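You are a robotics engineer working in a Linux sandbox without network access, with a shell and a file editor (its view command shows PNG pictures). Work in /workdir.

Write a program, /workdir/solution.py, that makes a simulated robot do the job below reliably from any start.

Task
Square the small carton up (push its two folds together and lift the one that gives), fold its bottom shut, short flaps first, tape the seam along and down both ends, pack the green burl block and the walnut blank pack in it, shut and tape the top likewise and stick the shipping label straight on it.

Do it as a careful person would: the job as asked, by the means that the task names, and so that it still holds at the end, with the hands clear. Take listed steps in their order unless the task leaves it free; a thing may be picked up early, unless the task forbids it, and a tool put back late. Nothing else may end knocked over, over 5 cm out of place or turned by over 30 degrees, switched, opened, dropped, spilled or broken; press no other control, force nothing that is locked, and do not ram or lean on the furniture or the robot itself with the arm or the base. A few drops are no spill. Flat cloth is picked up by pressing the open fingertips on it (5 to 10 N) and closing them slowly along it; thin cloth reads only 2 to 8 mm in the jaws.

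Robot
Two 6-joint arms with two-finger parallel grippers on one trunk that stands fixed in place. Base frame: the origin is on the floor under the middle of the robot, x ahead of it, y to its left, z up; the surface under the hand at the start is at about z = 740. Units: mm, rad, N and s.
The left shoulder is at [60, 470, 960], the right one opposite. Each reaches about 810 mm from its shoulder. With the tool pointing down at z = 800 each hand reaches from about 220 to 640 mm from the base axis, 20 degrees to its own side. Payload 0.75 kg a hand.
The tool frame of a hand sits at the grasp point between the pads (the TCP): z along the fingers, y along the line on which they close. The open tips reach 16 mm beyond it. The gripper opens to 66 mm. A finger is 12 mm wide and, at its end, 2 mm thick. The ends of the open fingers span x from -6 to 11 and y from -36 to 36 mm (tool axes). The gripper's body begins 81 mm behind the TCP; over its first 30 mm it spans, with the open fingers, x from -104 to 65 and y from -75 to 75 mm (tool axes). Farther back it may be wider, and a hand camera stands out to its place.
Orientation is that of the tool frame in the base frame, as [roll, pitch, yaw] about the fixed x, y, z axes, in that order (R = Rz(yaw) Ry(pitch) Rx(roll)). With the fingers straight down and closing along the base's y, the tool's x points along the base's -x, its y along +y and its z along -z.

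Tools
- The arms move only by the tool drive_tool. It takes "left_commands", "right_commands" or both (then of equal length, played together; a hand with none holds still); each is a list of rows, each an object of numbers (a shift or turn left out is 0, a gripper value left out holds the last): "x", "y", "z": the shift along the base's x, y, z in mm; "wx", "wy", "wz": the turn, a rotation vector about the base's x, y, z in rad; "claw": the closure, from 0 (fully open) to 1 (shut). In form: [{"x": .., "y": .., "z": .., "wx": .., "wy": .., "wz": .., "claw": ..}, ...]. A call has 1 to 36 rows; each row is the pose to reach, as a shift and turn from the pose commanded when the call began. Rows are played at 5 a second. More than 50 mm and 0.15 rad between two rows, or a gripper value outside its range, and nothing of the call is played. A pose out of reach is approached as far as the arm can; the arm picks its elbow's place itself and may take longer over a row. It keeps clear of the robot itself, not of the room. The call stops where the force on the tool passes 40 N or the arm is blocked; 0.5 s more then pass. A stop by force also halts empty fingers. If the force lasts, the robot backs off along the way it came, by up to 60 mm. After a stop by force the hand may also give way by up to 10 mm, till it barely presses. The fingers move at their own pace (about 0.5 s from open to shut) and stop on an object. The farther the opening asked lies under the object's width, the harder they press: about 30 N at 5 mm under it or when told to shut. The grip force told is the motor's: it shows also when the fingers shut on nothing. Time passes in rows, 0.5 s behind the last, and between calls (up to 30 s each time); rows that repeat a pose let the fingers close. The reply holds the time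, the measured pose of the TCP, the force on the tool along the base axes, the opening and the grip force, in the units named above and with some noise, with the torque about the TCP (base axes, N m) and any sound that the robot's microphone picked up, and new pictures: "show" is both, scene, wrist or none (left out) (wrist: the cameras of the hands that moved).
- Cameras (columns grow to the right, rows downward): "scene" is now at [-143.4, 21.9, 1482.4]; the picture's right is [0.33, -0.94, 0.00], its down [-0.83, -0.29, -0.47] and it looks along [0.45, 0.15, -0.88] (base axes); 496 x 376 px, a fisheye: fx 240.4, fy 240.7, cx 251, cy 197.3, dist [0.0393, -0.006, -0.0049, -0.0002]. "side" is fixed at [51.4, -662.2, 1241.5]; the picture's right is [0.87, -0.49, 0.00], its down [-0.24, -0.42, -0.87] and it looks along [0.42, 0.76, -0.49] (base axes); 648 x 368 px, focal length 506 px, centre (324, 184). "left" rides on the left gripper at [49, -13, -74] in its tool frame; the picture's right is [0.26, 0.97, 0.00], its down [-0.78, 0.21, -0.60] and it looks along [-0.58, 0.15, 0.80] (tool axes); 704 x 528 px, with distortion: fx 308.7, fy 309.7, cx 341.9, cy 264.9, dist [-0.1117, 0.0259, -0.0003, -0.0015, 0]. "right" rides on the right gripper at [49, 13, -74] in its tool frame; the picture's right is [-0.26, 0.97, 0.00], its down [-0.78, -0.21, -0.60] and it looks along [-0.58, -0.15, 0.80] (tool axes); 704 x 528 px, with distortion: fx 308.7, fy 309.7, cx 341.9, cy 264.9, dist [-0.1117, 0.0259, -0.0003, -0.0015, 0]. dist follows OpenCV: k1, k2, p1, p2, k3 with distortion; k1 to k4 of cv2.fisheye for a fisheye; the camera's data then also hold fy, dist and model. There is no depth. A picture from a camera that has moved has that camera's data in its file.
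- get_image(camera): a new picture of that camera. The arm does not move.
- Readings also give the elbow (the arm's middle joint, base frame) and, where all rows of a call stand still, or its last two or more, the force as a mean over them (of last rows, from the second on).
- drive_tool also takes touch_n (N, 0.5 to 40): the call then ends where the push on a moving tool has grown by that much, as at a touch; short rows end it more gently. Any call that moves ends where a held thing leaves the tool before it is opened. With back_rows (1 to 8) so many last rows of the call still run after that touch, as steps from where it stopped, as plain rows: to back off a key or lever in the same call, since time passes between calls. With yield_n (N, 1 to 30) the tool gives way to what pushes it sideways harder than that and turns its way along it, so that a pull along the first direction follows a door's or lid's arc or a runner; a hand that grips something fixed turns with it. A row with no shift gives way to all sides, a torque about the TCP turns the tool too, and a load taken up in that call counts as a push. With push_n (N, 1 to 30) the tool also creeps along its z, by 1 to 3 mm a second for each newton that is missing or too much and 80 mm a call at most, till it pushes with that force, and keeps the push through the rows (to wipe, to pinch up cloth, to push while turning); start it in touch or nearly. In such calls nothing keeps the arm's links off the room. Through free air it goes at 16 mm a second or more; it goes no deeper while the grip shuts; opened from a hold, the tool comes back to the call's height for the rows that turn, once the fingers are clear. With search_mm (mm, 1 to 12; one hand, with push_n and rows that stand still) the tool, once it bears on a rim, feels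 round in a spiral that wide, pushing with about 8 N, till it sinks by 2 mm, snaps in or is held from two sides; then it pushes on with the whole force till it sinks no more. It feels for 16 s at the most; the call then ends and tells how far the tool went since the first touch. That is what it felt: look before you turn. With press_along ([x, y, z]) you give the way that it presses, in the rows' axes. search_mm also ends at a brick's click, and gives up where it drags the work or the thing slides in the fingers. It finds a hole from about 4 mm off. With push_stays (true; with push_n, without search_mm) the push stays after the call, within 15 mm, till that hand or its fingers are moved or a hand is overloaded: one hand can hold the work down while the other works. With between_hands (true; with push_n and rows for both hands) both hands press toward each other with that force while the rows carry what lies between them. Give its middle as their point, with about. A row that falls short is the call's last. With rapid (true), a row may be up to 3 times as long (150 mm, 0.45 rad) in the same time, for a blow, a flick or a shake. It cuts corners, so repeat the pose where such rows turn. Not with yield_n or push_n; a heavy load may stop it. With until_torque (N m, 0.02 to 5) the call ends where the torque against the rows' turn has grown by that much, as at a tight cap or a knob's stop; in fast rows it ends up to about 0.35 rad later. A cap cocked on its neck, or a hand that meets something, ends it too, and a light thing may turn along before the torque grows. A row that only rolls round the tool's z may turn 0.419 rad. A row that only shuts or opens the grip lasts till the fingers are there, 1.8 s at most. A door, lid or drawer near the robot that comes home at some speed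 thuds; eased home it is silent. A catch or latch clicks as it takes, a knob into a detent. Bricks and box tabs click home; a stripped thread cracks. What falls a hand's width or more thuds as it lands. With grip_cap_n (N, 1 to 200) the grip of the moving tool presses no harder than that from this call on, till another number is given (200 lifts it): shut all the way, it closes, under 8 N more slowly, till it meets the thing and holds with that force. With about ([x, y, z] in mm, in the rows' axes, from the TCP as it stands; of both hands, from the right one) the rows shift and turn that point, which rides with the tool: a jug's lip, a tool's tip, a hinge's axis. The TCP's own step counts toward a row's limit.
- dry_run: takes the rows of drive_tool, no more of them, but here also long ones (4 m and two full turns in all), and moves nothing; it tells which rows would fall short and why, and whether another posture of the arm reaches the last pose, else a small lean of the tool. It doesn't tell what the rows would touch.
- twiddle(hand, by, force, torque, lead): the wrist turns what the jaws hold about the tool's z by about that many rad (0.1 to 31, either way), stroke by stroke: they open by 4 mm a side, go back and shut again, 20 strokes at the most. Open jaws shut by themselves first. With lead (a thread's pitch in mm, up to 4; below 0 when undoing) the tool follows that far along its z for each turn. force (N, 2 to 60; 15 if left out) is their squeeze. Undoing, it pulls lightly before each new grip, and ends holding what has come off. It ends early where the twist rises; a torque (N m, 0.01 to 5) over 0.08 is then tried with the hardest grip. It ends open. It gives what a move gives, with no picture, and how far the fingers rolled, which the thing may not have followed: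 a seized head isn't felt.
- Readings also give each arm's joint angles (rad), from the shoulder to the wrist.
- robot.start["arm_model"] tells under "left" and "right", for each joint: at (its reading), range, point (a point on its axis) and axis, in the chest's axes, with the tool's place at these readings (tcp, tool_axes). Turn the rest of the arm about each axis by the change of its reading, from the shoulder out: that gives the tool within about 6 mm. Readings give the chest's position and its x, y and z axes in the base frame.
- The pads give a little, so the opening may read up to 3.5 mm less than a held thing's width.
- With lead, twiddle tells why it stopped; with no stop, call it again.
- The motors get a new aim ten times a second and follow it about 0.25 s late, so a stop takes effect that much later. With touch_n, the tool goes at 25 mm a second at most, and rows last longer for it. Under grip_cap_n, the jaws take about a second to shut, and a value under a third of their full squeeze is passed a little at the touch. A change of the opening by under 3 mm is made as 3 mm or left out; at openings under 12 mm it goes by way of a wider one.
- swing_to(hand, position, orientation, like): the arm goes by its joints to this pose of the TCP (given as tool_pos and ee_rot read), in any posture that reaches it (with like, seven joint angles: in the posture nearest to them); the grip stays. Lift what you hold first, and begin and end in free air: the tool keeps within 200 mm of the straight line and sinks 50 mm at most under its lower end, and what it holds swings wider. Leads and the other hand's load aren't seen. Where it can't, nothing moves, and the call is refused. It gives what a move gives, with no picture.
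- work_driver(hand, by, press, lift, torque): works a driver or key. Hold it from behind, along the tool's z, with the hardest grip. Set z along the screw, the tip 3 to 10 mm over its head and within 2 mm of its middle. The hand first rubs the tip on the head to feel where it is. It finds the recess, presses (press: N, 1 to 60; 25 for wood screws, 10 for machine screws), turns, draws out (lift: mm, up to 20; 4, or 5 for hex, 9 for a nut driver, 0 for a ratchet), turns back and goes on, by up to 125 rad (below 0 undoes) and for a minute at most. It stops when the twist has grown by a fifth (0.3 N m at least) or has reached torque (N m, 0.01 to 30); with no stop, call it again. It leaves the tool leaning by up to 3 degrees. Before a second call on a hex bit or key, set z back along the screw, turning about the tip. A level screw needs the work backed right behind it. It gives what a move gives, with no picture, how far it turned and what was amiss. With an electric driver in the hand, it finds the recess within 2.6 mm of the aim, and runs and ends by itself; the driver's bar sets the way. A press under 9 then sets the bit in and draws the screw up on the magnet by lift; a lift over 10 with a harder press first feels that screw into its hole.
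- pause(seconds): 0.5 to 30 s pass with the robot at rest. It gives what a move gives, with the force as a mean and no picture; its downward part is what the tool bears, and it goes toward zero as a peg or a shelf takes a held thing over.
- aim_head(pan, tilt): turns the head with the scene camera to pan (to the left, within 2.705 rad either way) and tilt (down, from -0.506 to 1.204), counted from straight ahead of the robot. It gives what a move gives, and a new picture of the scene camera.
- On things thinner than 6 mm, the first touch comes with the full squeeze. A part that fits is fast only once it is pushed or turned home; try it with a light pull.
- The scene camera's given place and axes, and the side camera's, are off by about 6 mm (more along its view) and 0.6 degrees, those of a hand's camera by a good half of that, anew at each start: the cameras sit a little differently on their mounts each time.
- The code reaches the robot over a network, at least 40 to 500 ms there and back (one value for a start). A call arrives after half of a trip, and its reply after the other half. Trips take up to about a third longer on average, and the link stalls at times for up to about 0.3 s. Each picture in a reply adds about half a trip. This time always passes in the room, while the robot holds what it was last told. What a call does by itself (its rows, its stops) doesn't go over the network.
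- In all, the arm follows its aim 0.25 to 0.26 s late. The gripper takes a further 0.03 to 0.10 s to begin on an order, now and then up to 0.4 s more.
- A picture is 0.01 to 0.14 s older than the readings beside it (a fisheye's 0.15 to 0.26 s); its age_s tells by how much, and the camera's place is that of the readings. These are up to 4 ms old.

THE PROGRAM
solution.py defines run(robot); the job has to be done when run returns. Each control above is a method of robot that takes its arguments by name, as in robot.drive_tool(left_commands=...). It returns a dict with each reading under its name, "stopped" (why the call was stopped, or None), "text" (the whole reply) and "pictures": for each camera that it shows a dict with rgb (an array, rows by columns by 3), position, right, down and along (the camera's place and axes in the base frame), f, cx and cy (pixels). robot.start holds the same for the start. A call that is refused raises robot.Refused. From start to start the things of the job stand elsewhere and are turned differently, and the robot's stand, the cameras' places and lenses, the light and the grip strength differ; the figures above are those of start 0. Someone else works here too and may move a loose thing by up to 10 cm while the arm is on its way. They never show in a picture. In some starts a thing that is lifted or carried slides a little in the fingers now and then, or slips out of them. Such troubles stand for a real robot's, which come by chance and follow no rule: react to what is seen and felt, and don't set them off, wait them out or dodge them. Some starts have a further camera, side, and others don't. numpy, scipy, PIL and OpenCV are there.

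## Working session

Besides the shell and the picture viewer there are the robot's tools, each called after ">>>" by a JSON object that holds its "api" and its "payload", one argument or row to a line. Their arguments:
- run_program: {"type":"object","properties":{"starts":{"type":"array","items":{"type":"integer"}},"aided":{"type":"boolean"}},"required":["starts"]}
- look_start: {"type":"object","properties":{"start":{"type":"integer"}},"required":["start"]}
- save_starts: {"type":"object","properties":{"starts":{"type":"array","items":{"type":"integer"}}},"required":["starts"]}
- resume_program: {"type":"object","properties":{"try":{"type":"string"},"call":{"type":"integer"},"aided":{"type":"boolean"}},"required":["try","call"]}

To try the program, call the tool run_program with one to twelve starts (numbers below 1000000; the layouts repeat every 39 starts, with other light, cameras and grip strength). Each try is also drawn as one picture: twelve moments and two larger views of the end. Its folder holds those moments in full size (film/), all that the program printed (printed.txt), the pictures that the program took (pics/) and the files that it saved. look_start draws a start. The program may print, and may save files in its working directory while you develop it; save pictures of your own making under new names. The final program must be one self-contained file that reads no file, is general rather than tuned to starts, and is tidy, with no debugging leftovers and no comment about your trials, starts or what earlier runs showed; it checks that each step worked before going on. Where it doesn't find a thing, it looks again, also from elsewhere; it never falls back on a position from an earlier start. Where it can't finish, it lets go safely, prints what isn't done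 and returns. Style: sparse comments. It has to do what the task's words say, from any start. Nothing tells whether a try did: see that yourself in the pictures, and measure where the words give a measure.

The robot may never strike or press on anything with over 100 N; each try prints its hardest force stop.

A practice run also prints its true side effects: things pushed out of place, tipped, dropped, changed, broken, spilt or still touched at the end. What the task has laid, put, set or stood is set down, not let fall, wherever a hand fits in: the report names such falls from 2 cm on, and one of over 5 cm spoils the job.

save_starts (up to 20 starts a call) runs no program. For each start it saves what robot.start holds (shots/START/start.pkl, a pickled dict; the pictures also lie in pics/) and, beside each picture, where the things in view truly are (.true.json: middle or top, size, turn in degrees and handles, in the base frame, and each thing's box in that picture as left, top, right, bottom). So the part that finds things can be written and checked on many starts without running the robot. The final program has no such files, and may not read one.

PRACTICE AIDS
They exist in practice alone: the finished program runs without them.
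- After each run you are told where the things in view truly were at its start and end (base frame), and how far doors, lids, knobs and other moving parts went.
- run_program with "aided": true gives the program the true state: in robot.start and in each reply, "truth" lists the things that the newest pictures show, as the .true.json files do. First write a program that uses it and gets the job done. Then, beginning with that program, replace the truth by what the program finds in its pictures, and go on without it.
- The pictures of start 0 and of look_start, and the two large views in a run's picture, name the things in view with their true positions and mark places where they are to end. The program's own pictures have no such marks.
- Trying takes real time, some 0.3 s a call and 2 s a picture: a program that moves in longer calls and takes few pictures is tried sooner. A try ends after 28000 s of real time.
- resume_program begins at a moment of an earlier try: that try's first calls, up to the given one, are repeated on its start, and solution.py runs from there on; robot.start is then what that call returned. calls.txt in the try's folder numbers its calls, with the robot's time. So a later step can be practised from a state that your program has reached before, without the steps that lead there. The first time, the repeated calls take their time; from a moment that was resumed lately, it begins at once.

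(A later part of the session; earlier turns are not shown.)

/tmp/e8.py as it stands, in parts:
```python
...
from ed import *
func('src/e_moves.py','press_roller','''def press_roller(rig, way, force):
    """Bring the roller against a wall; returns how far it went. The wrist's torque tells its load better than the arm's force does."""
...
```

```bash
cd /workdir && cat src/d1_fit.py src/d2_eyes.py
```

```text
STEP = 0.5
CORNERS = np.array([(a, b, c) for a in (-1, 1) for b in (-1, 1) for c in (-1, 1)], float)


def pieces(a, b, n):
    p = np.linspace(a, b, n + 1)
    return np.stack([p[:-1], p[1:]], 1)


def outline(points, counts):
    """Short pieces along a closed polygon; a side with a count of 0 is left out."""
    return np.vstack([pieces(a, b, n) for a, b, n in zip(points, np.roll(points, -1, 0), counts) if n])


def rectangle(T, hx, hy, counts, z=0.0):
    return outline(apply(T, [(-hx, -hy, z), (hx, -hy, z), (hx, hy, z), (-hx, hy, z)]), counts)


def circle(T, centre, r, n):
    a = np.linspace(0, 2 * math.pi, n, endpoint=False)
    return outline(apply(T, np.column_stack([np.cos(a), np.sin(a), 0 * a]) * r * (1 + 3.3 / n ** 2) + centre), [1] * n)


def screened(eye, points, solids):
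    """Which points lie behind one of the boxes, each a pose and half sizes."""
    out = np.zeros(len(points), bool)
    for T, half in solids:
        o, p = apply(inv(T), eye), apply(inv(T), points)
        d = p - o + 1e-9
        a, b = (-half - o) / d, (half - o) / d
        enter, leave = np.minimum(a, b).max(1), np.maximum(a, b).min(1)
        out |= (enter < leave) & (enter < 1 - 4 / np.linalg.norm(d, axis=1))
    return out


class View(Camera):
    """A picture in which models are fitted by their edges."""

    def __init__(self, picture, mount=np.eye(4)):
        super().__init__(picture)
        self.T = self.T @ mount
        self.image = self.rgb.astype(np.float32) / 160
        self.hidden = np.zeros(self.rgb.shape[:2], np.float32)

    def balance(self, shade):
        """Measure the colours against the table's. Red that has burnt out is judged by green and blue."""
        self.image /= shade
        red, green, blue = self.image.transpose(2, 0, 1)
        red[:] = np.maximum(red, (self.rgb[..., 0] > 246) * green * np.sqrt(green / (blue + 1e-3)))

    def hide(self, points):
        """Leave out what lies behind the hull of these points."""
        cv2.fillConvexPoly(self.hidden, cv2.convexHull(np.int32(self.project(points).clip(-999, 1999))), 1)

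    def sample(self, image, px, border=0):
        flat = px.reshape(len(px), -1, 2).astype(np.float32)
        out = cv2.remap(image, flat, None, cv2.INTER_LINEAR, borderMode=cv2.BORDER_CONSTANT, borderValue=(border,) * 3)
        return out.reshape(px.shape[:-1] + image.shape[2:])

    def shows(self, points, test):
        """The share of these points, as far as they are in sight, whose colour passes the test."""
        px = self.project(np.reshape(points, (1, -1, 3)))
        seen = self.sample(self.hidden, px, 1) < 0.5
        return np.sum(seen * (test(self.sample(self.image, px)) > 0.3)) / max(seen.sum(), seen.size / 3)

    def responses(self, ends, reach, gate):
        """For each piece, how much of an edge the picture shows at offsets across it (0 to 1), and where it is hidden."""
        along = ends[:, 1] - ends[:, 0]
        normal = along[:, ::-1] * (1, -1) / (np.linalg.norm(along, axis=1, keepdims=True) + 1e-9)
        offsets = np.arange(-reach - 2, reach + 2 + STEP, STEP)
        px = ends[:, :1, None] + np.linspace(0.06, 0.94, 8)[:, None, None] * along[:, None, None] + offsets[:, None] * normal[:, None, None]
        colour = self.sample(self.image, px).mean(1)
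        a, b = colour[:, 2:-6], colour[:, 6:-2]
        rise = np.linalg.norm(b - a, axis=2) + 1e-3
        d = np.log((b + 0.05) / (a + 0.05))
        contrast = np.sqrt(d.mean(2) ** 2 + 9 * d.var(2)) * gate(colour[:, :-8], colour[:, 8:]) / 0.045
        contrast = ndimage.maximum_filter1d(contrast, 3, axis=1) ** 2
        hidden = ndimage.maximum_filter1d(self.sample(self.hidden, px, 1).max(1), 5, axis=1)[:, 4:-4] > 0.3
        return (rise / ndimage.maximum_filter1d(rise, 9, axis=1)) ** 2 * contrast / (contrast + 1), hidden, normal

    def fit(self, model, guess, spread, gate):
        """The parameters near guess at which the model's edges lie on the picture's, and the share of them found.

        model gives pieces of edges (in space, or seen by a camera of its own), their weights and boxes that may hide them."""
        guess, spread = np.array(guess, float), np.array(spread, float)
        x, rng = guess, np.random.default_rng(0)
        for width, starts in ((1, 8), (0.8, 6), (0.5, 3), (0.25, 2), (0.1, 1)):
            edges, weights, solids = model(x)
            weights = np.broadcast_to(weights, len(edges))
            use = (weights > 0) & ~screened(self.T[:3, 3], edges.mean(1), solids)
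            ends = self.project(edges[use])
            slopes = np.stack([self.project(model(x + d)[0][use].mean(1)) - self.project(edges[use].mean(1)) for d in np.diag(spread / 20)], -1) * 20
            reach = int(np.clip(np.percentile(np.linalg.norm(slopes, axis=(1, 2)), 90) * 2.2 * width + 3, 4, 75))
            response, hidden, normal = self.responses(ends, reach, gate)
            slopes = np.einsum("ni,nij->nj", normal, slopes)
            weight = weights[use] * np.clip(np.linalg.norm(ends[:, 1] - ends[:, 0], axis=1) / 6, 0, 1)
            table = np.where(hidden, 0.3, response) * weight[:, None]
            step = search(table, slopes / STEP, (x - guess) / spread, width, rng, starts)
            x = x + step * spread
        at = np.arange(len(table)), np.clip(np.rint(slopes @ step / STEP + reach / STEP).astype(int), 0, table.shape[1] - 1)
        shown = weight * ~hidden[at]
        return x, float(ndimage.maximum_filter1d(response, 3, axis=1)[at] @ shown / (shown.sum() + 2))

    def sightings(self, model, T, reach=3):
        """Rows of: a point on an edge of the model, the pixel at which it shows, the edge's normal there and a weight."""
        edges, _, solids = model[0](T)
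        edges = edges[~screened(self.T[:3, 3], edges.mean(1), solids)]
        ends, middles = self.project(edges), edges.mean(1)
        response, hidden, normal = self.responses(ends, reach, model[1])
        weight = response.max(1) * ~hidden.any(1) * np.clip(np.linalg.norm(ends[:, 1] - ends[:, 0], axis=1) / 10, 0, 1)
        pixels = self.project(middles) + normal * (response.argmax(1) * STEP - reach)[:, None]
        return np.column_stack([middles, pixels, normal, weight])[weight > 0.3]

    def misses(self, T, sightings):
        """By how many pixels a camera at T would see these edges elsewhere."""
        return ((self.pixels(apply(inv(T), sightings[:, :3])) - sightings[:, 3:5]) * sightings[:, 5:7]).sum(1) * sightings[:, 7]

    def locate(self, model, T, spread, pivot=np.zeros(3)):
        """The nudge that brings the camera to where it sees the model at T as the picture shows it."""
        return self.fit(lambda x: model[0](self.T @ inv(nudged(self.T, x, pivot)) @ T), np.zeros(6), spread, model[1])


def nudged(T, x, pivot=np.zeros(3)):
    """T shifted along and turned (in degrees) about its own axes through this point."""
    return T @ pose(pivot + x[:3], from_rotvec(np.radians(x[3:6]))) @ pose(-pivot)


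def search(table, slopes, offset, width, rng, starts):
    """The step that moves all rows of the table onto their highest values, found by narrowing down random tries."""
    n, size = table.shape
    rows = np.arange(n) * size

    def scores(tries, blur):
        smooth = ndimage.gaussian_filter1d(ndimage.maximum_filter1d(table, 1 + 2 * int(blur / 2), axis=1), max(blur / 2, 0.6), axis=1).ravel()
        d = np.clip(tries @ slopes.T + size // 2, 0, size - 1.001)
        i = d.astype(int)
        return (smooth[rows + i] * (1 + i - d) + smooth[rows + i + 1] * (d - i)).sum(1) - 0.25 * ((tries + offset) ** 2).sum(1)

    def narrow(mean, root):
        for _ in range(12):
            tries = mean + rng.standard_normal((500, len(mean))) @ root.T
            best = tries[np.argsort(scores(tries, np.median(np.linalg.norm(slopes @ root, axis=1)) * 0.25))[-40:]]
            mean, root = best.mean(0), np.linalg.cholesky(np.cov(best.T).reshape(root.shape) + 0.12 * root @ root.T)
        return mean

    ends = np.array([narrow(rng.standard_normal(len(offset)) * width * (k > 0), np.eye(len(offset)) * width * (0.7 if k else 1.2)) for k in range(starts)])
    return ends[scores(ends, 2).argmax()]


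def tint(colour):
    """Red and blue against green, whatever the brightness."""
    c = np.log(colour + 0.05)
    return np.stack([c[..., 0] - c[..., 1], c[..., 2] - c[..., 1]], -1)


def like(colour, wanted, width):
    return np.exp(-0.5 * ((tint(colour) - wanted) ** 2).sum(-1) / width ** 2)


PLATFORM = np.array([(-242, -605, 833), (178, -605, 833), (178, 605, 833), (-242, 605, 833)], float)
WOOD, GREY, RED, ORANGE = vec(0, 0), vec(-0.18, 0.31), vec(0.83, 0.13), vec(0.26, -0.57)
BLOCKS = {"green burl block": (vec(120, 45, 34), vec(-0.75, -0.03), 0.2), "walnut blank pack": (vec(130, 44, 22), vec(0.23, -0.11), 0.07)}
LABEL, LABEL_Z = vec(114, 76), 815.0
ROLL, ROLLER, ROLLER_R = vec(39, 8, 29), vec(141.5, -50.5, 29), 12.0
CELL = 4.0
ARM_SPREAD = vec(*np.radians([1, 1, 1, 3, 3, 3]), 8, 8, 5)


def grid(us, vs):
    return np.array([(u, v) for u in us for v in vs], float)


def ring(centre, r):
    a = np.linspace(0, 2 * math.pi, 10, endpoint=False)
    return np.column_stack([np.cos(a), np.sin(a)]) * r + centre


def on(T, points, z=0.0):
    return apply(T, np.column_stack([points, np.full(len(points), z)]))


def orange(colour):
    return like(colour, ORANGE, 0.2)


def white(colour):
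    return like(colour, GREY, 0.15) * np.clip((colour.mean(-1) - 1.05) / 0.25, 0, 1)


def match(view, z, area, turns, marks, pad=70):
    """The place and turn at which a pattern shows best in a level plane, and how well (0 to 1).

    A mark holds a map over the picture, the points where it is high and those where it is low."""
    xs, ys = (np.arange(a - pad * CELL, b + pad * CELL, CELL) for a, b in area)
    px = view.project(np.stack([*np.meshgrid(xs, ys, indexing="ij"), np.full((len(xs), len(ys)), z)], -1))
    maps = [view.sample(m.astype(np.float32), px) for m, _, _ in marks]
    best = (-1.0,)
    for yaw in turns:
        def mean(m, points):
            cells = np.rint(np.reshape(points, (-1, 2)) @ rz(math.radians(yaw))[:2, :2].T / CELL).astype(int) + pad
            return sum(m[i:i + len(xs) - 2 * pad, j:j + len(ys) - 2 * pad] for i, j in cells) / max(len(cells), 1)

        score = np.prod([np.clip(mean(m, high) - mean(m, low), 0, 1) + 0.1 for m, (_, high, low) in zip(maps, marks)], 0)
        i, j = np.unravel_index(score.argmax(), score.shape)
        best = max(best, (score[i, j] ** (1 / len(marks)) - 0.1, xs[i + pad], ys[j + pad], yaw))
    return best[1:], best[0]


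def find_table_edge(view):
    xs, ys = np.arange(200, 400, 2.0), np.arange(-600, 200, 10.0)
    colour = np.median(view.sample(view.image, view.project(np.stack([*np.meshgrid(xs, ys, indexing="ij"), np.full((len(xs), len(ys)), TABLE)], -1))), 1)
    return xs[np.argmax((like(colour, WOOD, 0.1) > 0.5) & (colour.mean(1) > 0.78))]


def block_model(name):
    """A model is a pair: what gives its edges at a pose, and what tells whether two colours may meet at one."""
    size, shade, width = BLOCKS[name]
    hx, hy, h = size / (2, 2, 1)

    def edges(T):
        posts = [pieces(*apply(T, [(s * hx, t * hy, 0), (s * hx, t * hy, h)]), 1) for s, t in grid((-1, 1), (-1, 1))]
        return np.vstack([rectangle(T, hx, hy, (5, 2, 5, 2), z) for z in (0, h)] + posts), 1, [(T @ pose(h / 2 * Z), size / 2 - 1)]

    def gate(a, b):
        return np.max([like(a, shade, width * 1.5), like(b, shade, width * 1.5), np.abs(like(a, WOOD, 0.1) - like(b, WOOD, 0.1))], 0) * 0.5

    return edges, gate


def label_model():
    return lambda T: (rectangle(T, *LABEL / 2, (6, 4, 6, 4)), 1, []), lambda a, b: np.clip(white(b) - white(a), 0, 1) * 0.3


def gun_model():
    def edges(T):
        roll, hub = [circle(T, ROLL + z * Z, 54, 12) for z in (-24, 24)], circle(T, ROLL + 25 * Z, 38, 10)
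        handle = [rectangle(T @ pose((-87, -17, 29)), 66, 11, (4, 0, 4, 1), z) for z in (-12, 12)]
        solids = [(T @ pose(ROLL, rot(Z, t)), vec(49, 19, 23)) for t in (0, 45, 90, 135)] + [(T @ pose((-87, -17, 29)), vec(65, 10, 11))]
        return np.vstack([*roll, hub, *handle]), 1, solids

    return edges, lambda a, b: np.max([like(c, shade, 0.2) for c in (a, b) for shade in (RED, ORANGE)], 0) * 0.3


def untaped(a, b):
    return np.maximum(orange(a), orange(b)) < 0.4


def card_colour(a, b):
    return np.maximum(like(a, WOOD, 0.12), like(b, WOOD, 0.12)) * untaped(a, b)


def seam_model():
    def edges(T):
        return np.vstack([rectangle(T @ pose((0, s * FLAP / 2, CARD)), LONG / 2 - 3, FLAP / 2 - 0.5, (12, 6, 12, 6)) for s in (1, -1)]), 1, []

    return edges, lambda a, b: like(b, WOOD, 0.12) * np.clip(b.mean(-1) * 3 - 1.6, 0, 1) * untaped(a, b)


def flat_model():
    hx, left, right = DEEP / 2 + FLAP, LONG / 2, -LONG / 2 - SHORT
    half = np.array([(DEEP / 2, right, 12), (DEEP / 2, right + 3, 12), (hx, right + 3, 12), (hx, left - SHORT, 12),
                     (hx, left - SHORT, CARD), (hx, left - 3, CARD), (hx, left - 3, 7), (DEEP / 2, left - 3, 7), (DEEP / 2, left, 7)])
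    counts = [0, 3, 8, 0, 5, 0, 3, 0]
    edges = outline(np.vstack([half, half[::-1] * (-1, 1, 1)]), counts + [4] + counts[::-1] + [4])
    return lambda T: (apply(T, edges), 1, []), lambda a, b: like(b, WOOD, 0.1) * (b.mean(-1) > a.mean(-1)) * 1.5


def finger_model(side):
    """The outline of the open fingers as the hand's own camera sees it."""
    lines = [(((x, 33 * s, -40), (-2, 33 * s, 12)), ((10.2, 38 * s, 10), (16, 52 * s, -20))) for s, x in ((SIGN[side], -5.7), (-SIGN[side], -13.1))]
    edges = np.vstack([pieces(*line, 6) for pair in lines for line in pair])
    return lambda T: (apply(T, edges), 1, []), lambda a, b: (np.minimum(a, b).mean(-1) < 0.45) * (np.maximum(a, b).mean(-1) > 0.4) * 0.3


def fit_level(view, model, guess, z, least, spread=(5, 5, 5)):
    x, found = view.fit(lambda x: model[0](placed(*x[:2], z, x[2])), guess, spread, model[1])
    return placed(*x[:2], z, x[2]) if found > least else None


def find_block(view, name, floor, area=((200, 640), (-350, 520))):
    size, shade, width = BLOCKS[name]
    own, light = like(view.image, shade, width) * (view.image.mean(2) > 0.3), white(view.image)
    ends = grid(size[0] / 2 - vec(32, 20, 8), (-12, 0, 12))
    guess, score = match(view, floor + size[2], area, range(-90, 90, 10),
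                         [(own, ends, []), (own, -ends, []), (light, grid((-10, 0, 10), (-12, 0, 12)), grid((-10, 10), (-34, 34)))], 20)
    return fit_level(view, block_model(name), guess, floor, 0.25) if score > 0.35 else None


def block_colour(name):
    _, shade, width = BLOCKS[name]
    return lambda colour: like(colour, shade, 1.6 * width) * (like(colour, WOOD, 0.08) < 0.5)


def block_seen_at(view, name, A):
    size = BLOCKS[name][0]
    end = grid(size[0] / 2 - vec(22, 14, 6), (-15, 0, 15))
    shares = [view.shows(on(A, s * end, size[2]), block_colour(name)) for s in (1, -1)]
    note('   block shows', I(np.array(shares) * 100))
    return min(shares) > 0.6


def block_inside(view, name, B):
    share = view.shows(on(B, grid(range(-96, 97, 8), range(-64, 65, 8)), 30 - DEEP), block_colour(name))
    note('   inside', name, '%.2f' % share)
    return share > 0.08


def find_label(view):
    light = white(view.image)
    dark = like(view.image, GREY, 0.12) * (view.image.mean(2) < 0.9)
    hx, hy = LABEL / 2
    side = grid((-20, 0, 20, 40), (hy + 9,))
    guess, score = match(view, LABEL_Z, ((380, 760), (-200, 450)), range(-70, 71, 5),
                         [(light, grid((-50, -25, 0, 25, 50), (-32, 0, 32)), []), (dark, side, []), (dark, side * (1, -1), []), (dark, grid((hx + 12,), (-25, 0, 25)), [])], 24)
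    return fit_level(view, label_model(), guess, LABEL_Z, 0.4) if score > 0.35 else None


def prism(points, *heights):
    return np.vstack([on(np.eye(4), np.array(points, float), z) for z in heights])


# The gun lies on its side plate; after a fall it may stand on its belly, back or head, or lie on its other side.
GUN_RESTS = [pose(z * Z, rot(Y, -pitch) @ rot(X, roll)) @ pose(-29 * Z)
             for z, pitch, roll in ((29, 0, 0), (45.6, 6.7, 90), (49, 20.5, -90), (87, -48, -90), (29, 0, 180))]
HANDLE, REEL = prism(grid((-150, -25), (-25, -9)), 18, 41), prism(ring(ROLL[:2], 53), 7, 52)
NOSE = prism([(70, -36), (137, -61), (150, -53)], 8, 50)
PLATE = prism([(-38, 25), (-38, -30), (148, -52), (140, -28), (50, 25)], 1)
HUBS = [prism(ring(ROLL[:2], 36), z) for z in (4, 54)]


def gun_cover(view, A, colours):
    """For the gun's red and for its orange parts at A: how many pixels are in sight, and how many of them have that colour."""
    eye = apply(inv(A), view.T[:3, 3])
    groups = [[(HANDLE, 1)], [(REEL, 2), (HUBS[int(eye[2] > 29)], 1)], [(NOSE, 2)]]
    parts = sum(sorted(groups, key=lambda group: -np.linalg.norm(group[0][0].mean(0) - eye)), []) + [(PLATE, 0)] * int(eye[2] < 0)
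    px = view.project(apply(A, np.vstack([points for points, _ in parts]))).clip(-999, 1999)
    drawn = np.zeros(view.hidden.shape, np.uint8)
    for part, (_, k) in zip(np.split(px, np.cumsum([len(points) for points, _ in parts])), parts):
        cv2.fillConvexPoly(drawn, cv2.convexHull(np.int32(part * 8)), k, shift=3)
    x, y, w, h = cv2.boundingRect(drawn)
    at = np.s_[y:y + h, x:x + w]
    masks = [(drawn[at] == k) & (view.hidden[at] == 0) for k in (1, 2)]
    return np.array([(mask.sum(), colour[at][mask].sum()) for mask, colour in zip(masks, colours)])


def gun_colours(view):
    """Where the picture is red and where it shows tape, which its sheen may pale."""
    red = like(view.image, RED, 0.28) > 0.3
    pale = (tint(view.image)[..., 0] > 0.08) & (view.image.mean(2) > 0.8) & ~ndimage.maximum_filter(red, 7)
    return red, ndimage.binary_closing(red | pale | (orange(view.image) > 0.3), np.ones((7, 7))) & ~red


def climb(score, x, steps):
    """The best score near x and its place, found by ever shorter steps."""
    top = score(x), tuple(x)
    for step in steps:
        while (new := max((score(p), tuple(p)) for p in top[1] + step * np.vstack([np.eye(len(x)), -np.eye(len(x))])))[0] > top[0]:
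            top = new
    return top


def find_gun(view):
    colours, disc = gun_colours(view), np.vstack([ring((0, 0), r) for r in (15, 35, 55)])
    (*middle, _), score = match(view, TABLE + 40, ((200, 900), (-980, 60)), [0], [(colour > view.hidden, disc, []) for colour in colours], 15)
    eye = view.T[:3, 3]

    def at(x, rest):
        return placed(*x[:2], TABLE, x[2]) @ rest

    def gain(rest):
        return lambda x: gun_cover(view, at(x, rest), colours).sum(0) @ (-0.5, 1)

    fits = []
    for rest in GUN_RESTS if score > 0.08 else ():
        p = middle + (eye[:2] - middle) * (apply(rest, 29 * Z)[2] - 30) / (eye[2] - TABLE)
        starts = sorted(((*(p + d), yaw) for d in grid(*[(-36, -12, 12, 36)] * 2) for yaw in range(-180, 180, 20)), key=gain(rest))
        fits += [(*climb(gain(rest), x, (10, 4, 1.5)), rest) for x in starts[-3:]]
    if fits:
        _, guess, rest = max(fits, key=lambda fit: fit[0])
        seen, right = gun_cover(view, at(guess, rest), colours).sum(0)
        edges, gate = gun_model()
        x, found = view.fit(lambda x: edges(at(x, rest)), guess, (4, 4, 3), gate)
        note('   gun', I([max(f[0] for f in fits[k:k + 3]) for k in (0, 3, 6, 9, 12)]), I(100 * right / (seen + 1)), '%.2f' % found, I(at(x, rest)[:2, 3]), '%d' % x[2])
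        return at(x, rest) if found > 0.15 and right > 0.58 * seen + 20 else None


def gun_seen_at(view, A):
    seen, red = gun_cover(view, A, gun_colours(view))[0]
    note('   gun shows', seen, red)
    return red > 0.55 * seen


def tape_shares(view, box):
    """How much of the far end, of the seam and of the near end is seen to be taped."""
    ends = [[(s * (LONG / 2 + CARD), y, z) for y in (-8, 0, 8) for z in range(-46, -17, 4)] for s in (1, -1)]
    seam = [(x, y, CARD) for x in range(-100, 101, 10) for y in (-7, 7)]
    return [view.shows(apply(box.rim, points), orange) for points in (ends[0], seam, ends[1])]


def find_flat(view):
    """The frame of the flat carton: under the middle of the wall that lies on the table, y toward the left fold."""
    woody = like(view.image, WOOD, 0.15) > 0.5
    light = np.where(woody, np.clip(np.log(view.image.mean(2) + 0.01) + 2 * tint(view.image)[..., 0], -0.2, 0.3), 0) * 6
    hx, left, right = DEEP / 2 + FLAP, LONG / 2, -LONG / 2 - SHORT
    xs, ys, band = np.linspace(-hx + 12, hx - 12, 10), np.linspace(right + 12, left - 12, 14), vec(7, 14, 30)
    marks = [(light, grid(part, y - s * band), grid(part, y + s * band)) for y, s in ((left, 1), (right, -1)) for part in np.split(xs, 2)]
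    marks += [(light, grid(hx - band, ys), grid(hx + band, ys)), (light, grid(2.5 * band - hx, ys), grid(-hx - band, ys))]
    guess, score = match(view, TABLE + 7, ((280, 600), (-400, 120)), np.arange(-60, 61, 2.5), marks, 82)
    return fit_level(view, flat_model(), guess, TABLE, 0.4, (5, 5, 2)) if score > 0.2 else None


def find_carton(view, box, spread=(16, 16, 6), walls=8, flaps=8):
    """The carton near its expected state, and how well its edges were found."""
    spread = np.concatenate([spread, [walls, 1], np.broadcast_to(flaps, 4)])
    x, found = view.fit(lambda x: Carton(box.stance, x).edges(), box.state, spread, card_colour)
    box = Carton(box.stance, x)
    return box, found + (0.15 * tape_shares(view, box)[1] if box.flaps.min() > 70 else 0)


def find_seam(view, B):
    """Where the rim B seems to be for the hand that rests on it."""
    edges, gate = seam_model()
    x, found = view.fit(lambda x: edges(nudged(B, x, -56 * X)), np.zeros(6), (7, 3.5, 3, 1, 0.7, 0.8), gate)
    note('   close', x, '%.2f' % found)
    return nudged(B, x, -56 * X) if found > 0.5 else B


def drum(T, centre, r, eye, n):
    """The outline of a 48 mm wide drum on the gun as it is seen from eye."""
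    d = apply(inv(T), eye) - centre
    a = math.atan2(d[1], d[0]) + np.linspace(-1, 1, n + 1) * math.acos(r / np.linalg.norm(d[:2]))
    arc = centre + r * np.column_stack([np.cos(a), np.sin(a), 0 * a])
    return outline(apply(T, np.vstack([arc - 24 * Z, arc[::-1] + 24 * Z])), ([1] * n + [4]) * 2)


def sight_gun(view, T, box):
    """The pose of the held gun, which is expected at T."""
    eye, solid = view.T[:3, 3], [(box.frame, vec(LONG, SHORT, DEEP + 2 * CARD) / 2)]

    def model(x):
        W = nudged(T, x, ROLLER)
        edges = np.vstack([drum(W, ROLL, 54, eye, 8), drum(W, ROLLER, ROLLER_R, eye, 3), *(pieces(*apply(W, [(78, -32, z), (130, -58, z)]), 3) for z in (5, 53))])
        return edges, np.ones(len(edges)), solid + [(W @ pose(ROLL), vec(38, 38, 22)), (W @ pose((104, -42, 29), rot(Z, -27)), vec(36, 1, 22))]

    def cover(x):
        W = nudged(T, x, ROLLER)
        inner, outer = (view.sample(tape, view.project(apply(W, [[(u, -50, z) for u in range(20, 150, 12) for z in zs]]))).mean() for zs in ((10, 29, 48), (-4, 62)))
        return inner - outer

    tape = orange(view.image).astype(np.float32)
    start = max((vec(u, 0, z, 0, turn, 0) for u in range(-30, 31, 10) for z in range(-60, 61, 6) for turn in range(-20, 21, 5)), key=cover)
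    x, found = view.fit(model, start * (0.5, 1, 1, 1, 1, 1), (12, 4, 5, 1.5, 4, 1.5), lambda a, b: np.abs(like(a, ORANGE, 0.25) - like(b, ORANGE, 0.25)) * 0.5)
    return nudged(T, x * (1, 0, 1, 0, 1, 0), ROLLER) if found > 0.4 else None


def table_shade(view):
    spots = on(np.eye(4), grid(range(310, 540, 8), range(-700, 200, 8)), TABLE)
    colours = view.sample(view.image, view.project(spots[None]))[0]
    colours = colours[colours.mean(1) > 0.6 * np.percentile(colours.mean(1), 90)]
    unburnt = colours[colours[:, 0] <= max(1.54, np.percentile(colours[:, 0], 10))]
    return np.median(unburnt / unburnt[:, 1:2], 0) * np.median(colours[:, 1])


class Eyes:
    def __init__(self, rig):
        self.rig, self.mount, self.head_known, self.shades, self.seam = rig, np.eye(4), False, {}, None
        self.told_mounts = {arm.side: inv(arm.raw) @ Camera(rig.picture(arm.side)).T for arm in (rig.left, rig.right)}
        self.hand_mounts = dict(self.told_mounts)

    def view(self, picture):
        """The head's picture with the robot blanked out."""
        view = View(picture, self.mount)
        view.balance(table_shade(view))
        arms = np.zeros(view.hidden.shape, np.uint8)
        for arm in (self.rig.left, self.rig.right):
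            _, elbow, wrist = forward(arm.side, arm.q, True)
            p, r = arm.balls(arm.q)
            links = np.vstack([np.linspace(shoulder(arm.side), elbow, 9), np.linspace(elbow, wrist, 9)])
            for c, size in zip(np.vstack([p, links]), np.append(r + 22, [55] * 18)):
                cv2.circle(arms, tuple(map(int, view.project(c))), int(size * view.K[0, 0] / np.linalg.norm(c - view.T[:3, 3])) + 1, 1, -1)
        grey = (tint(view.image)[..., 1] > 0.15) & (view.image.mean(2) < 1.1) | (view.image.mean(2) < 0.25)
        view.hidden = ((arms > 0) & grey | (ndimage.maximum_filter(view.rgb.max(2), 3) < 12)).astype(np.float32)
        if self.head_known:
            cv2.fillPoly(view.hidden, [np.rint(view.project(outline(PLATFORM + 2 * X, (10, 30, 10, 30))[:, 0])).astype(np.int32)], 1)
        return view

    def hand_view(self, arm):
        """A hand's picture at half size, with the fingers blanked out."""
        picture = self.rig.picture(arm.side)
        half = {k: picture[k] / 2 - 0.25 * (k[0] == "c") for k in ("f", "fy", "cx", "cy")}
        view = View({**picture, **half, "rgb": cv2.resize(picture["rgb"], None, fx=0.5, fy=0.5, interpolation=cv2.INTER_AREA)})
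        view.q = arm.joints_at(view.T @ inv(self.told_mounts[arm.side]))
        view.T = forward(arm.side, view.q) @ self.hand_mounts[arm.side]
        if arm.side not in self.shades:
            self.shades[arm.side] = 0.94 * table_shade(view)
        view.balance(self.shades[arm.side])
        dark = (view.image.mean(2) < 0.45) & (like(view.image, GREY / 2, 0.2) > 0.3)
        view.hidden = ndimage.maximum_filter(ndimage.minimum_filter(dark, 7), 7).astype(np.float32)
        return view

    def held_gun(self, T, box, anew):
        """While the left hand holds the flaps down, its camera rides on the carton and looks along the seam at the gun."""
        view = self.hand_view(self.rig.left)
        self.seam = inv(view.T) @ find_seam(view, box.rim if anew else view.T @ self.seam)
        view.T = box.rim @ inv(self.seam)
        return sight_gun(view, T, box)

    def calibrate_head(self, picture):
        """Find how the head camera sits on its mount from the outline of the robot's own platform."""
        view, edges = self.view(picture), outline(PLATFORM, (10, 30, 10, 30))
        shade = np.median(view.sample(view.image, view.project(pieces((100, -300, 833), (100, 300, 833), 30))).reshape(-1, 3), 0)

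        def gate(a, b):
            level = np.exp(-(np.log(b.mean(-1) / shade.mean() + 1e-3) / 0.5) ** 4)
            return level * like(b, tint(shade), 0.07) * np.clip((tint(b) - tint(a))[..., 1] / 0.06, 0, 1)

        x, found = view.locate((lambda T: (apply(T, edges), 1, []), gate), np.eye(4), (4, 4, 7, 0.5, 0.5, 0.5))
        self.mount, self.head_known = nudged(self.mount, x), found > 0.6

    def calibrate_arm(self, side, views, marks):
        """Find the errors of an arm and its camera from its views of things at known places, the first of them the flat carton."""
        def tool(view, x):
            return forward(side, view.q, error=x[:9] * ARM_SPREAD) @ pose(R=from_rotvec(x[9:] * 0.006))

        nudges = []
        for view in views:
            hidden, view.hidden = view.hidden, 0 * view.hidden
            nudges.append(view.locate(finger_model(side), forward(side, view.q), (2, 2, 3.5, 0.3, 0.3, 0.3))[0])
            view.hidden = hidden
        mount, x = nudged(self.hand_mounts[side], np.median(nudges, 0)), np.zeros(12)
        wrist, seen = apply(inv(mount), -HAND * Z), {}
        for view in views:
            nudge, found = view.locate(*marks[0], (7, 7, 7, 3, 3, 3), wrist)
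            view.T = nudged(view.T, nudge, wrist)
            if found > 0.5:
                seen[view] = view.sightings(*marks[0], 2)
        for loss in ("soft_l1", "cauchy", "cauchy"):
            x = least_squares(lambda x: np.concatenate([v.misses(tool(v, x) @ mount, s) for v, s in seen.items()] + [x]), x, loss=loss, f_scale=0.7).x
            for view in views:
                view.T = tool(view, x) @ mount
                seen[view] = np.vstack([view.sightings(*mark) for mark in marks])
        agreeing = [np.sum(np.abs(v.misses(v.T, s)) < 0.7) for v, s in seen.items()]
        note('  calibrated', side, np.degrees(x[:6] * ARM_SPREAD[:6]), x[6:9] * ARM_SPREAD[6:], np.median(nudges, 0)[:3], I(agreeing), I([len(s) for s in seen.values()]))
        if sum(n > 15 for n in agreeing) < 3:
            raise Failed(f"the {side} hand's camera doesn't find the carton")
        errors[side], self.hand_mounts[side] = x[:9] * ARM_SPREAD, pose(R=from_rotvec(x[9:] * 0.006)) @ mount
```

```bash
cd /workdir && sed -i "s#func('src/e_moves.py'#func('e_moves.py'#" /tmp/e8.py && python3 /tmp/e8.py && diff -r src src_ctx18a | head -150; cat plib.py rl.py; cat src/dev.py
```

```text
diff -r src/b_robot.py src_ctx18a/b_robot.py
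72,75d71
<     def squeeze(self):
<         return self.rig.last[self.side + "_grasp_force"]
< 
<     @property
diff -r src/d2_eyes.py src_ctx18a/d2_eyes.py
145,148d144
< def block_held(view, name, A):
<     return True
< 
< 
diff -r src/e_moves.py src_ctx18a/e_moves.py
62c62
<     if not low < arm.opening < high or arm.squeeze < 3:
---
>     if not low < arm.opening < high:
396c396
< def lift_block(rig, path):
---
> def take_block(rig, path):
397a398
>     grasp(rig, L, path[1], *BLOCK_WIDTH)
546,549c547,551
<     """Bring the roller against a wall; returns how far it went. The wrist's torque tells its load better than the arm's force does."""
<     R = rig.right
<     start, free, lever = R.goal, R.moment, np.cross(R.goal[:3, :3] @ R.points[1], -way)
<     for _ in range(16):
---
>     """Bring the roller against a wall. The wrist's torque tells its load better than the arm's force does."""
>     R, total, effort = rig.right, np.zeros(3), NO_FORCE
>     lever = np.cross(R.goal[:3, :3] @ R.points[1], -way)
>     free = R.moment
>     for _ in range(14):
551,555c553,557
<         note('     load %.1f at %.1f' % (load, gap(start, R.goal)[0]))
<         if load > 1.6 and not R.effort.any():
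<             rig.go(R, effort=force * way)
<         elif load < force - 0.4:
<             rig.go(R, shifted(R.goal, min((force - load) / 0.35 + 1, 5) * way), effort=R.effort, speed=30)
---
>         note('     load %.1f at %.1f' % (load, total @ way))
>         if effort.any() and abs(load - force) < 0.5:
>             break
>         if load > 1.6 and not effort.any():
>             step, effort = -load / 0.35, way * force
557,558c559,564
<             return gap(start, R.goal)[0]
<     raise Failed("the roller didn't meet the carton")
---
>             step = np.clip((force - load) / 0.35, -6, 6) if effort.any() else 5
>         total += step * way
>         rig.go(R, shifted(R.goal, step * way), effort=effort, speed=30)
>     else:
>         raise Failed("the roller didn't meet the carton")
>     return total
586c592
<     wall = 138 - press_roller(rig, -ex, 5.2)
---
>     wall = 138 + press_roller(rig, -ex, 5.2) @ ex
diff -r src/f_job.py src_ctx18a/f_job.py
31c31
<         self.heights = cycle((3.9, 4.6, 3.3, 5.3, 4.3))
---
>         self.heights = cycle((3.6, 3.0, 4.4, 3.4, 5.2))
280,283c280
<             grasp(self.rig, L, self.way_back[1], *BLOCK_WIDTH)
<             if not block_held(self.eyes.hand_view(L), name, L.read @ inv(self.way_back[1]) @ self.blocks[name]):
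<                 raise Failed("the block isn't held where it should be")
<             lift_block(self.rig, self.way_back)
---
>             take_block(self.rig, self.way_back)
285,286c282,283
<         self.taken, L = name, self.rig.left
<         self.persist(L, take)
---
>         self.taken = name
>         self.persist(self.rig.left, take)
397d393
<             self.lay_gun_down()
464c460
<         self.packed += [name for name in BLOCKS if name not in self.packed and block_inside(view, name, B)]
---
>         self.packed += [name for name in BLOCKS if name not in (*self.packed, self.held) and block_inside(view, name, B)]
469d464
<         aside = self.rim_at(self.tumbled.base[0, 3], -180, 0)
470a466
>             self.snags += bool(self.held)
472,477d467
<             if self.held:
<                 self.snags += 1
<                 self.lead(take_flap(rig, [box.rim, aside], box.flaps[0]), aside)
<                 release_flap(rig)
<                 self.put_back()
<                 box = self.see(self.box)
482a473
>         aside = self.rim_at(box.base[0, 3], -180, 0)
491,494c482,486
<             slide(rig, G, aside)
<             self.keep(Carton.at(box.stance, aside, box.flaps))
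<             self.see_blocks()
<             self.fetch(self.piled or next(iter(self.blocks)))
---
>             if self.held is None:
>                 slide(rig, G, aside)
>                 self.keep(Carton.at(box.stance, aside, box.flaps))
>                 self.see_blocks()
>                 self.fetch(self.piled or next(iter(self.blocks)))
552c544
<     def put_back(self):
---
>     def let_go(self):
572c564
<                 job.put_back()
---
>                 job.let_go()
from lib import *
import time
for f in ('b_robot','c_carton','d1_fit','d2_eyes','e_moves'): exec(open('/workdir/src/%s.py'%f).read())
class Fake:
    def __init__(s,st): s.start=st
def shot(s):
    st=pickle.load(open(f'shots/{s}/start.pkl','rb')); return Eyes(Rig(Fake(st))),st['pictures']['scene'],{t['name']:t for t in json.load(open(f'shots/{s}/pics/000_scene.true.json'))['things']}
def draw(view,edges,p,half=60,sc=5,solids=None):
    u,v=view.project(np.array(p,float)).astype(int); rgb=view.rgb.copy(); rgb[view.hidden>0]//=2; rgb[view.hidden>0,2]+=60
    im=Image.fromarray(rgb).crop((u-half,v-half,u+half,v+half)).resize((int(2*half*sc),)*2,Image.BICUBIC); d=ImageDraw.Draw(im)
    if solids is not None: edges=edges[~screened(view.T[:3,3],edges.mean(1),solids)]
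    for a,b in (view.project(edges)-(u-half,v-half)+.5)*sc: d.line([*(a*.8+b*.2),*(a*.2+b*.8)],fill=(0,255,255))
    return im

NAMES = ['front', 'left', 'back', 'right']
def truth_carton(seen, mem):
    get = lambda n, d=0: mem['small carton ' + n]['now'] if 'small carton ' + n in mem else d
    ang = next((seen['small carton %s wall' % n]['now'] if n != 'back' else 180 - seen['small carton back wall']['now'] for n in NAMES[1:] if 'small carton %s wall' % n in seen), get('left wall', 90))
    up, lo = [get(n + ' top flap') for n in NAMES], [get(n + ' bottom flap') for n in NAMES]
    names = ['small carton'] + ['small carton %s wall' % n for n in NAMES[1:]] + ['small carton %s %s flap' % (n, e) for e in ('top', 'bottom') for n in NAMES]
    pairs = [(P[0][:3, 3], seen[n]['centre']) for n, P in zip(names, panels(ang, up, lo)) if n in seen]
    if len(pairs) < 4: return None
    A, B = (np.array(a, float) for a in zip(*pairs))
    Rm = Rotation.align_vectors(B - B.mean(0), A - A.mean(0))[0].as_matrix()
    F = pose(B.mean(0) - Rm @ A.mean(0), Rm)
    if F[2, 1] > 0.99:
        C = F @ pose((-75 * math.cos(math.radians(ang)) * -1, 0, 0), LYING.T)
        return Carton('lying', (*C[:2, 3], heading(C), ang, 0, *up))
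    if F[2, 2] < -0.99:
        C = F @ pose(R=rot(Y, 180)); return Carton('on flaps', (*F[:2, 3], heading(C), 180 - ang, F[2, 3] - 866.5, lo[0], lo[3], lo[2], lo[1]))
    if F[2, 2] > 0.99: return Carton('on bottom', (*F[:2, 3], heading(F), ang, F[2, 3] - 794.1, *up))
def frames(run, cam='scene'):
    run = sorted(glob.glob('/workdir/runs/%s*/' % run), key=len)[0]
    log = pickle.load(open(run + 'log.pkl', 'rb')); files = sorted(glob.glob(run + 'pics/*_%s.png' % cam), key=lambda f: int(f.split('/')[-1].split('_')[0]))
    ents = []; last = None; mem = {}
    for e in log:
        r = e['reply']
        if 'left_tool_pos' in r: last = r
        seen = {t['name']: t for t in r.get('truth', [])}; mem = {**mem, **seen}
        if cam in e['pics']: ents.append((e, last, seen, mem))
    for f, (e, last, seen, mem) in zip(files[-len(ents):], ents):
        if last: yield f, e, last, seen, mem
def note(*a): pass
def I(a): return str(np.round(a).astype(int).tolist()).replace(',', '')
"""Replay a run's pictures with its calibration: views(run, cam) yields (call, view, truth, rig)."""
from plib import *
def views(run, cam, lo=0, hi=9999):
    d = sorted(glob.glob('/workdir/runs/%s*/' % run), key=len)[0]
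    S = pickle.load(open(sorted(glob.glob(d + 'state_*.pkl'))[-1], 'rb'))
    for f, e, last, seen, mem in frames(run, cam):
        if lo <= e['n'] <= hi:
            rig = Rig(Fake(last)); errors.update(S['errors']); eyes = Eyes.__new__(Eyes); eyes.__dict__.update(S["eyes"], rig=rig, head_known=True)
            pic = {**e['pics'][cam], 'rgb': np.array(Image.open(f).convert('RGB'))}; rig.picture = lambda n: pic
            yield e['n'], eyes.view(pic) if cam == 'scene' else View(pic) if cam == 'side' else eyes.hand_view(getattr(rig, cam)), {**mem, **seen}, rig
def over(v, edges=(), solids=None, sc=1):
    rgb = v.rgb.copy(); im = Image.fromarray(rgb).resize((int(rgb.shape[1]*sc), int(rgb.shape[0]*sc))); dr = ImageDraw.Draw(im)
    if len(edges):
        if solids is not None: edges = edges[~screened(v.T[:3, 3], edges.mean(1), solids)]
        for a, b in (v.project(edges)+.5)*sc: dr.line([*(a*.8+b*.2), *(a*.2+b*.8)], fill=(0, 255, 255))
    return im
def sheet(ims, cols, out='v/m.png'):
    w, h = max(i.width for i in ims), max(i.height for i in ims); M = Image.new('RGB', (w*cols, h*math.ceil(len(ims)/cols)))
    for k, im in enumerate(ims): M.paste(im, (w*(k%cols), h*(k//cols)))
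    M.save(out)
def tag(im, s): ImageDraw.Draw(im).text((3, 3), str(s), fill=(255, 255, 0)); return im


import sys, pickle, json, traceback, time as _time
np.set_printoptions(precision=1, suppress=True, linewidth=200)
LOG, _OUT = [], []
def print(*a):
    _OUT.append(' '.join(str(x) for x in a))
    open('out.txt', 'w').write('\n'.join(_OUT) + '\n')
note = print
def I(a): return str(np.round(a).astype(int).tolist()).replace(',', '')
class Spy:
    def __init__(self, robot):
        self.r, self.start, self.Refused, self.n, self.k = robot, robot.start, robot.Refused, 0, 0
        self.truth = {t['name']: t for t in robot.start.get('truth', [])}
        self.fresh = self.last = robot.start
        self.seen = {}
    def __getattr__(self, name):
        f = getattr(self.r, name)
        def g(**a):
            r = f(**a)
            self.n += 1; self.k += 1
            self.fresh = r
            if 'left_tool_pos' in r: self.last = r
            if 'truth' in r: self.seen = {t['name']: t for t in r.get('truth', [])}
            for t in r.get('truth', []): self.truth[t['name']] = t
            LOG.append(dict(n=self.n, k=self.k, name=name, args=a, reply={k: v for k, v in r.items() if k != 'pictures'},
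                            pics={c: {k: v for k, v in p.items() if k != 'rgb'} for c, p in r.get('pictures', {}).items()}))
            if r.get('stopped') and 'as much as was asked' not in r['stopped']: print('  [%d] STOPPED %s' % (self.n, r['stopped'][:70]))
            for k in r:
                if ('heard' in k or 'reach' in k) and 'rip' not in str(r[k]): print('  [%d] %s: %s' % (self.n, k, str(r[k])[:90]))
            return r
        return g
NAMES = ['front', 'left', 'back', 'right']
def true_frame(rig):
    seen, mem = rig.robot.seen, rig.robot.truth
    get = lambda n, d=0: mem['small carton ' + n]['now'] if 'small carton ' + n in mem else d
    ang = next((seen['small carton %s wall' % n]['now'] if n != 'back' else 180 - seen['small carton back wall']['now'] for n in NAMES[1:] if 'small carton %s wall' % n in seen), get('left wall', 90))
    up, lo = [get(n + ' top flap') for n in NAMES], [get(n + ' bottom flap') for n in NAMES]
    names = ['small carton'] + ['small carton %s wall' % n for n in NAMES[1:]] + ['small carton %s %s flap' % (n, e) for e in ('top', 'bottom') for n in NAMES]
    pairs = [(P[0][:3, 3], seen[n]['centre']) for n, P in zip(names, panels(ang, up, lo)) if n in seen]
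    if len(pairs) < 3: return None
    A, B = (np.array(a, float) for a in zip(*pairs))
    Rm = Rotation.align_vectors(B - B.mean(0), A - A.mean(0))[0].as_matrix()
    return pose(B.mean(0) - Rm @ A.mean(0), Rm), ang, up, lo
def true_carton(rig):
    t = true_frame(rig)
    if t is None: return None
    F, ang, up, lo = t
    if F[2, 1] > 0.99:
        C = F @ pose((75 * math.cos(math.radians(ang)), 0, 0), LYING.T)
        return Carton('lying', (*C[:2, 3], heading(C), ang, 0, *up))
    if F[2, 2] < -0.99:
        C = F @ pose(R=rot(Y, 180)); b = Carton('on flaps', (*F[:2, 3], heading(C), 180 - ang, F[2, 3] - 866.5, lo[0], lo[3], lo[2], lo[1]))
    elif F[2, 2] > 0.99: b = Carton('on bottom', (*F[:2, 3], heading(F), ang, F[2, 3] - 794.1, *up))
    else: return None
    if not -135 < b.yaw < 45: b = Carton(b.stance, (*b.state[:2], (b.yaw + 360) % 360 - 180, *b.state[3:5], *np.roll(b.flaps, 2)))
    return b
def tbox(rig):
    b = true_carton(rig)
    if b is not None: return '%s %s' % (b.stance[-5:], I(b.state))
    t = true_frame(rig)
    return '?' if t is None else 'TILTED %s z%s ang%.0f' % (I(t[0][:3, 3]), I(t[0][:3, 2] * 100), t[1])
def head(rig): return '[%d t%.0f]' % (rig.robot.n, rig.last['time_s'])
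def state(rig, tag='', more=''):
    print(head(rig), tag, *('| %s e%s F%s g%.0f' % (a.side[0].upper(), I(a.read[:3, 3] - a.goal[:3, 3]), I(a.force), a.opening) for a in (rig.left, rig.right)), more)
def snap(rig, tag=''):
    state(rig, tag, tbox(rig))
def csnap(rig, box, found):
    print(head(rig), 'see', box.stance[-5:], I(box.state), '%.2f' % found, 'true', tbox(rig))
def tthing(rig, n):
    t = rig.robot.seen.get(n)
    return '-' if t is None else '%s y%d t%d' % (I(t['centre']), t['yaw'], t['tilt'])
def bsnap(rig, blocks):
    print(head(rig), *('%s %s y%d true %s;' % (n[:5], I(A[:3, 3]), heading(A), tthing(rig, n)) for n, A in blocks.items()))
def hsnap(rig, tag):
    if SNAPS:
        print(head(rig), tag, 'L', I(rig.left.read[:3, 3]), 'g%.0f' % rig.left.opening, *(tthing(rig, n) for n in BLOCKS))
def lsnap(rig, tag):
    if SNAPS:
        state(rig, tag, tthing(rig, 'shipping label'))
def gsnap(rig, tag):
    R = rig.right
    if not SNAPS: return
    b, t = true_carton(rig), rig.robot.seen.get('red tape gun')
    s = '%s %s: %s' % (head(rig), tag, tbox(rig))
    if t is None and SNAPS > 1:
        rig.picture('right'); t = rig.robot.seen.get('red tape gun')
    if b is not None and t is not None:
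        c, h = np.array(t['centre'], float), np.array(t['handles'][0], float)
        Rm = Rotation.align_vectors([unit(h - c), R.read[:3, 1]], [unit(vec(-94, -17, 0)), GUN_GRIP[:3, 1]], weights=[10, 1])[0].as_matrix()
        G = pose(c - Rm @ vec(0, 0, 29), Rm); W, rel = inv(b.rim) @ G, inv(G) @ R.read
        s += ' | roller %s lean %.0f roll %.0f | grip %s phi %.0f pry %.0f' % (I(apply(W, ROLLER) - CARD * Z), math.degrees(math.atan2(-W[0, 0], -W[2, 0])), math.degrees(math.asin(W[1, 0])), I(rel[:3, 3]), math.degrees(math.atan2(rel[0, 2], -rel[2, 2])), math.degrees(math.asin(rel[0, 1])))
    Bt = (b.rim if b is not None else np.eye(4))[:3, :3].T
    print(s, 'g%.0f e%s F%s M%s' % (R.opening, I(Bt @ (R.read[:3, 3] - R.goal[:3, 3])), I(Bt @ R.force), I(Bt @ R.moment / 10)))
SIDE = []
def run(robot):
    spy = Spy(robot)
    SIDE.extend(robot.start.get('pictures', {}))
    job = Job(spy); rig = job.rig
    first = 0
    if RESUME:
        d = pickle.load(open(RESUME, 'rb')); first = d['step']
        job.__dict__.update(d['job']); job.eyes.__dict__.update(d['eyes'], head_known=True); errors.update(d['errors']); rig.obstacles = d['obstacles']; spy.k = spy.n = d['k'] + 2; spy.truth = {**d['truth'], **spy.truth}; SIDE.extend(d['side'])
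        if 'box' in d: job.box = job.tumbled = Carton(*d['box'])
        for a in (rig.left, rig.right): a.__dict__.update(d[a.side])
    try:
        for k, (name, step) in list(enumerate(job.steps()))[first:]:
            d = dict(step=k, job={n: v for n, v in job.__dict__.items() if n not in ('rig', 'eyes', 'box', 'tumbled')}, eyes={n: v for n, v in job.eyes.__dict__.items() if n != 'rig'}, errors=errors, obstacles=rig.obstacles, k=spy.k, truth=spy.truth, side=SIDE,
                     **{a.side: {n: v for n, v in a.__dict__.items() if n != 'rig'} for a in (rig.left, rig.right)})
            if job.box: d['box'] = job.box.stance, job.box.state
            pickle.dump(d, open('state_%d.pkl' % k, 'wb'))
            print('== %d %s: call %d t=%.0f' % (k, name, spy.k, rig.last['time_s']))
            if k > LAST: break
            job.attempt(step)
        print('== END t=%.0f' % rig.last['time_s'], tbox(rig))
    except Exception:
        e = sys.exc_info(); print('EXC', repr(e[1]), [(f.name, f.lineno) for f in traceback.extract_tb(e[2])][-5:])
    finally:
        pickle.dump(LOG, open('log.pkl', 'wb'))
```

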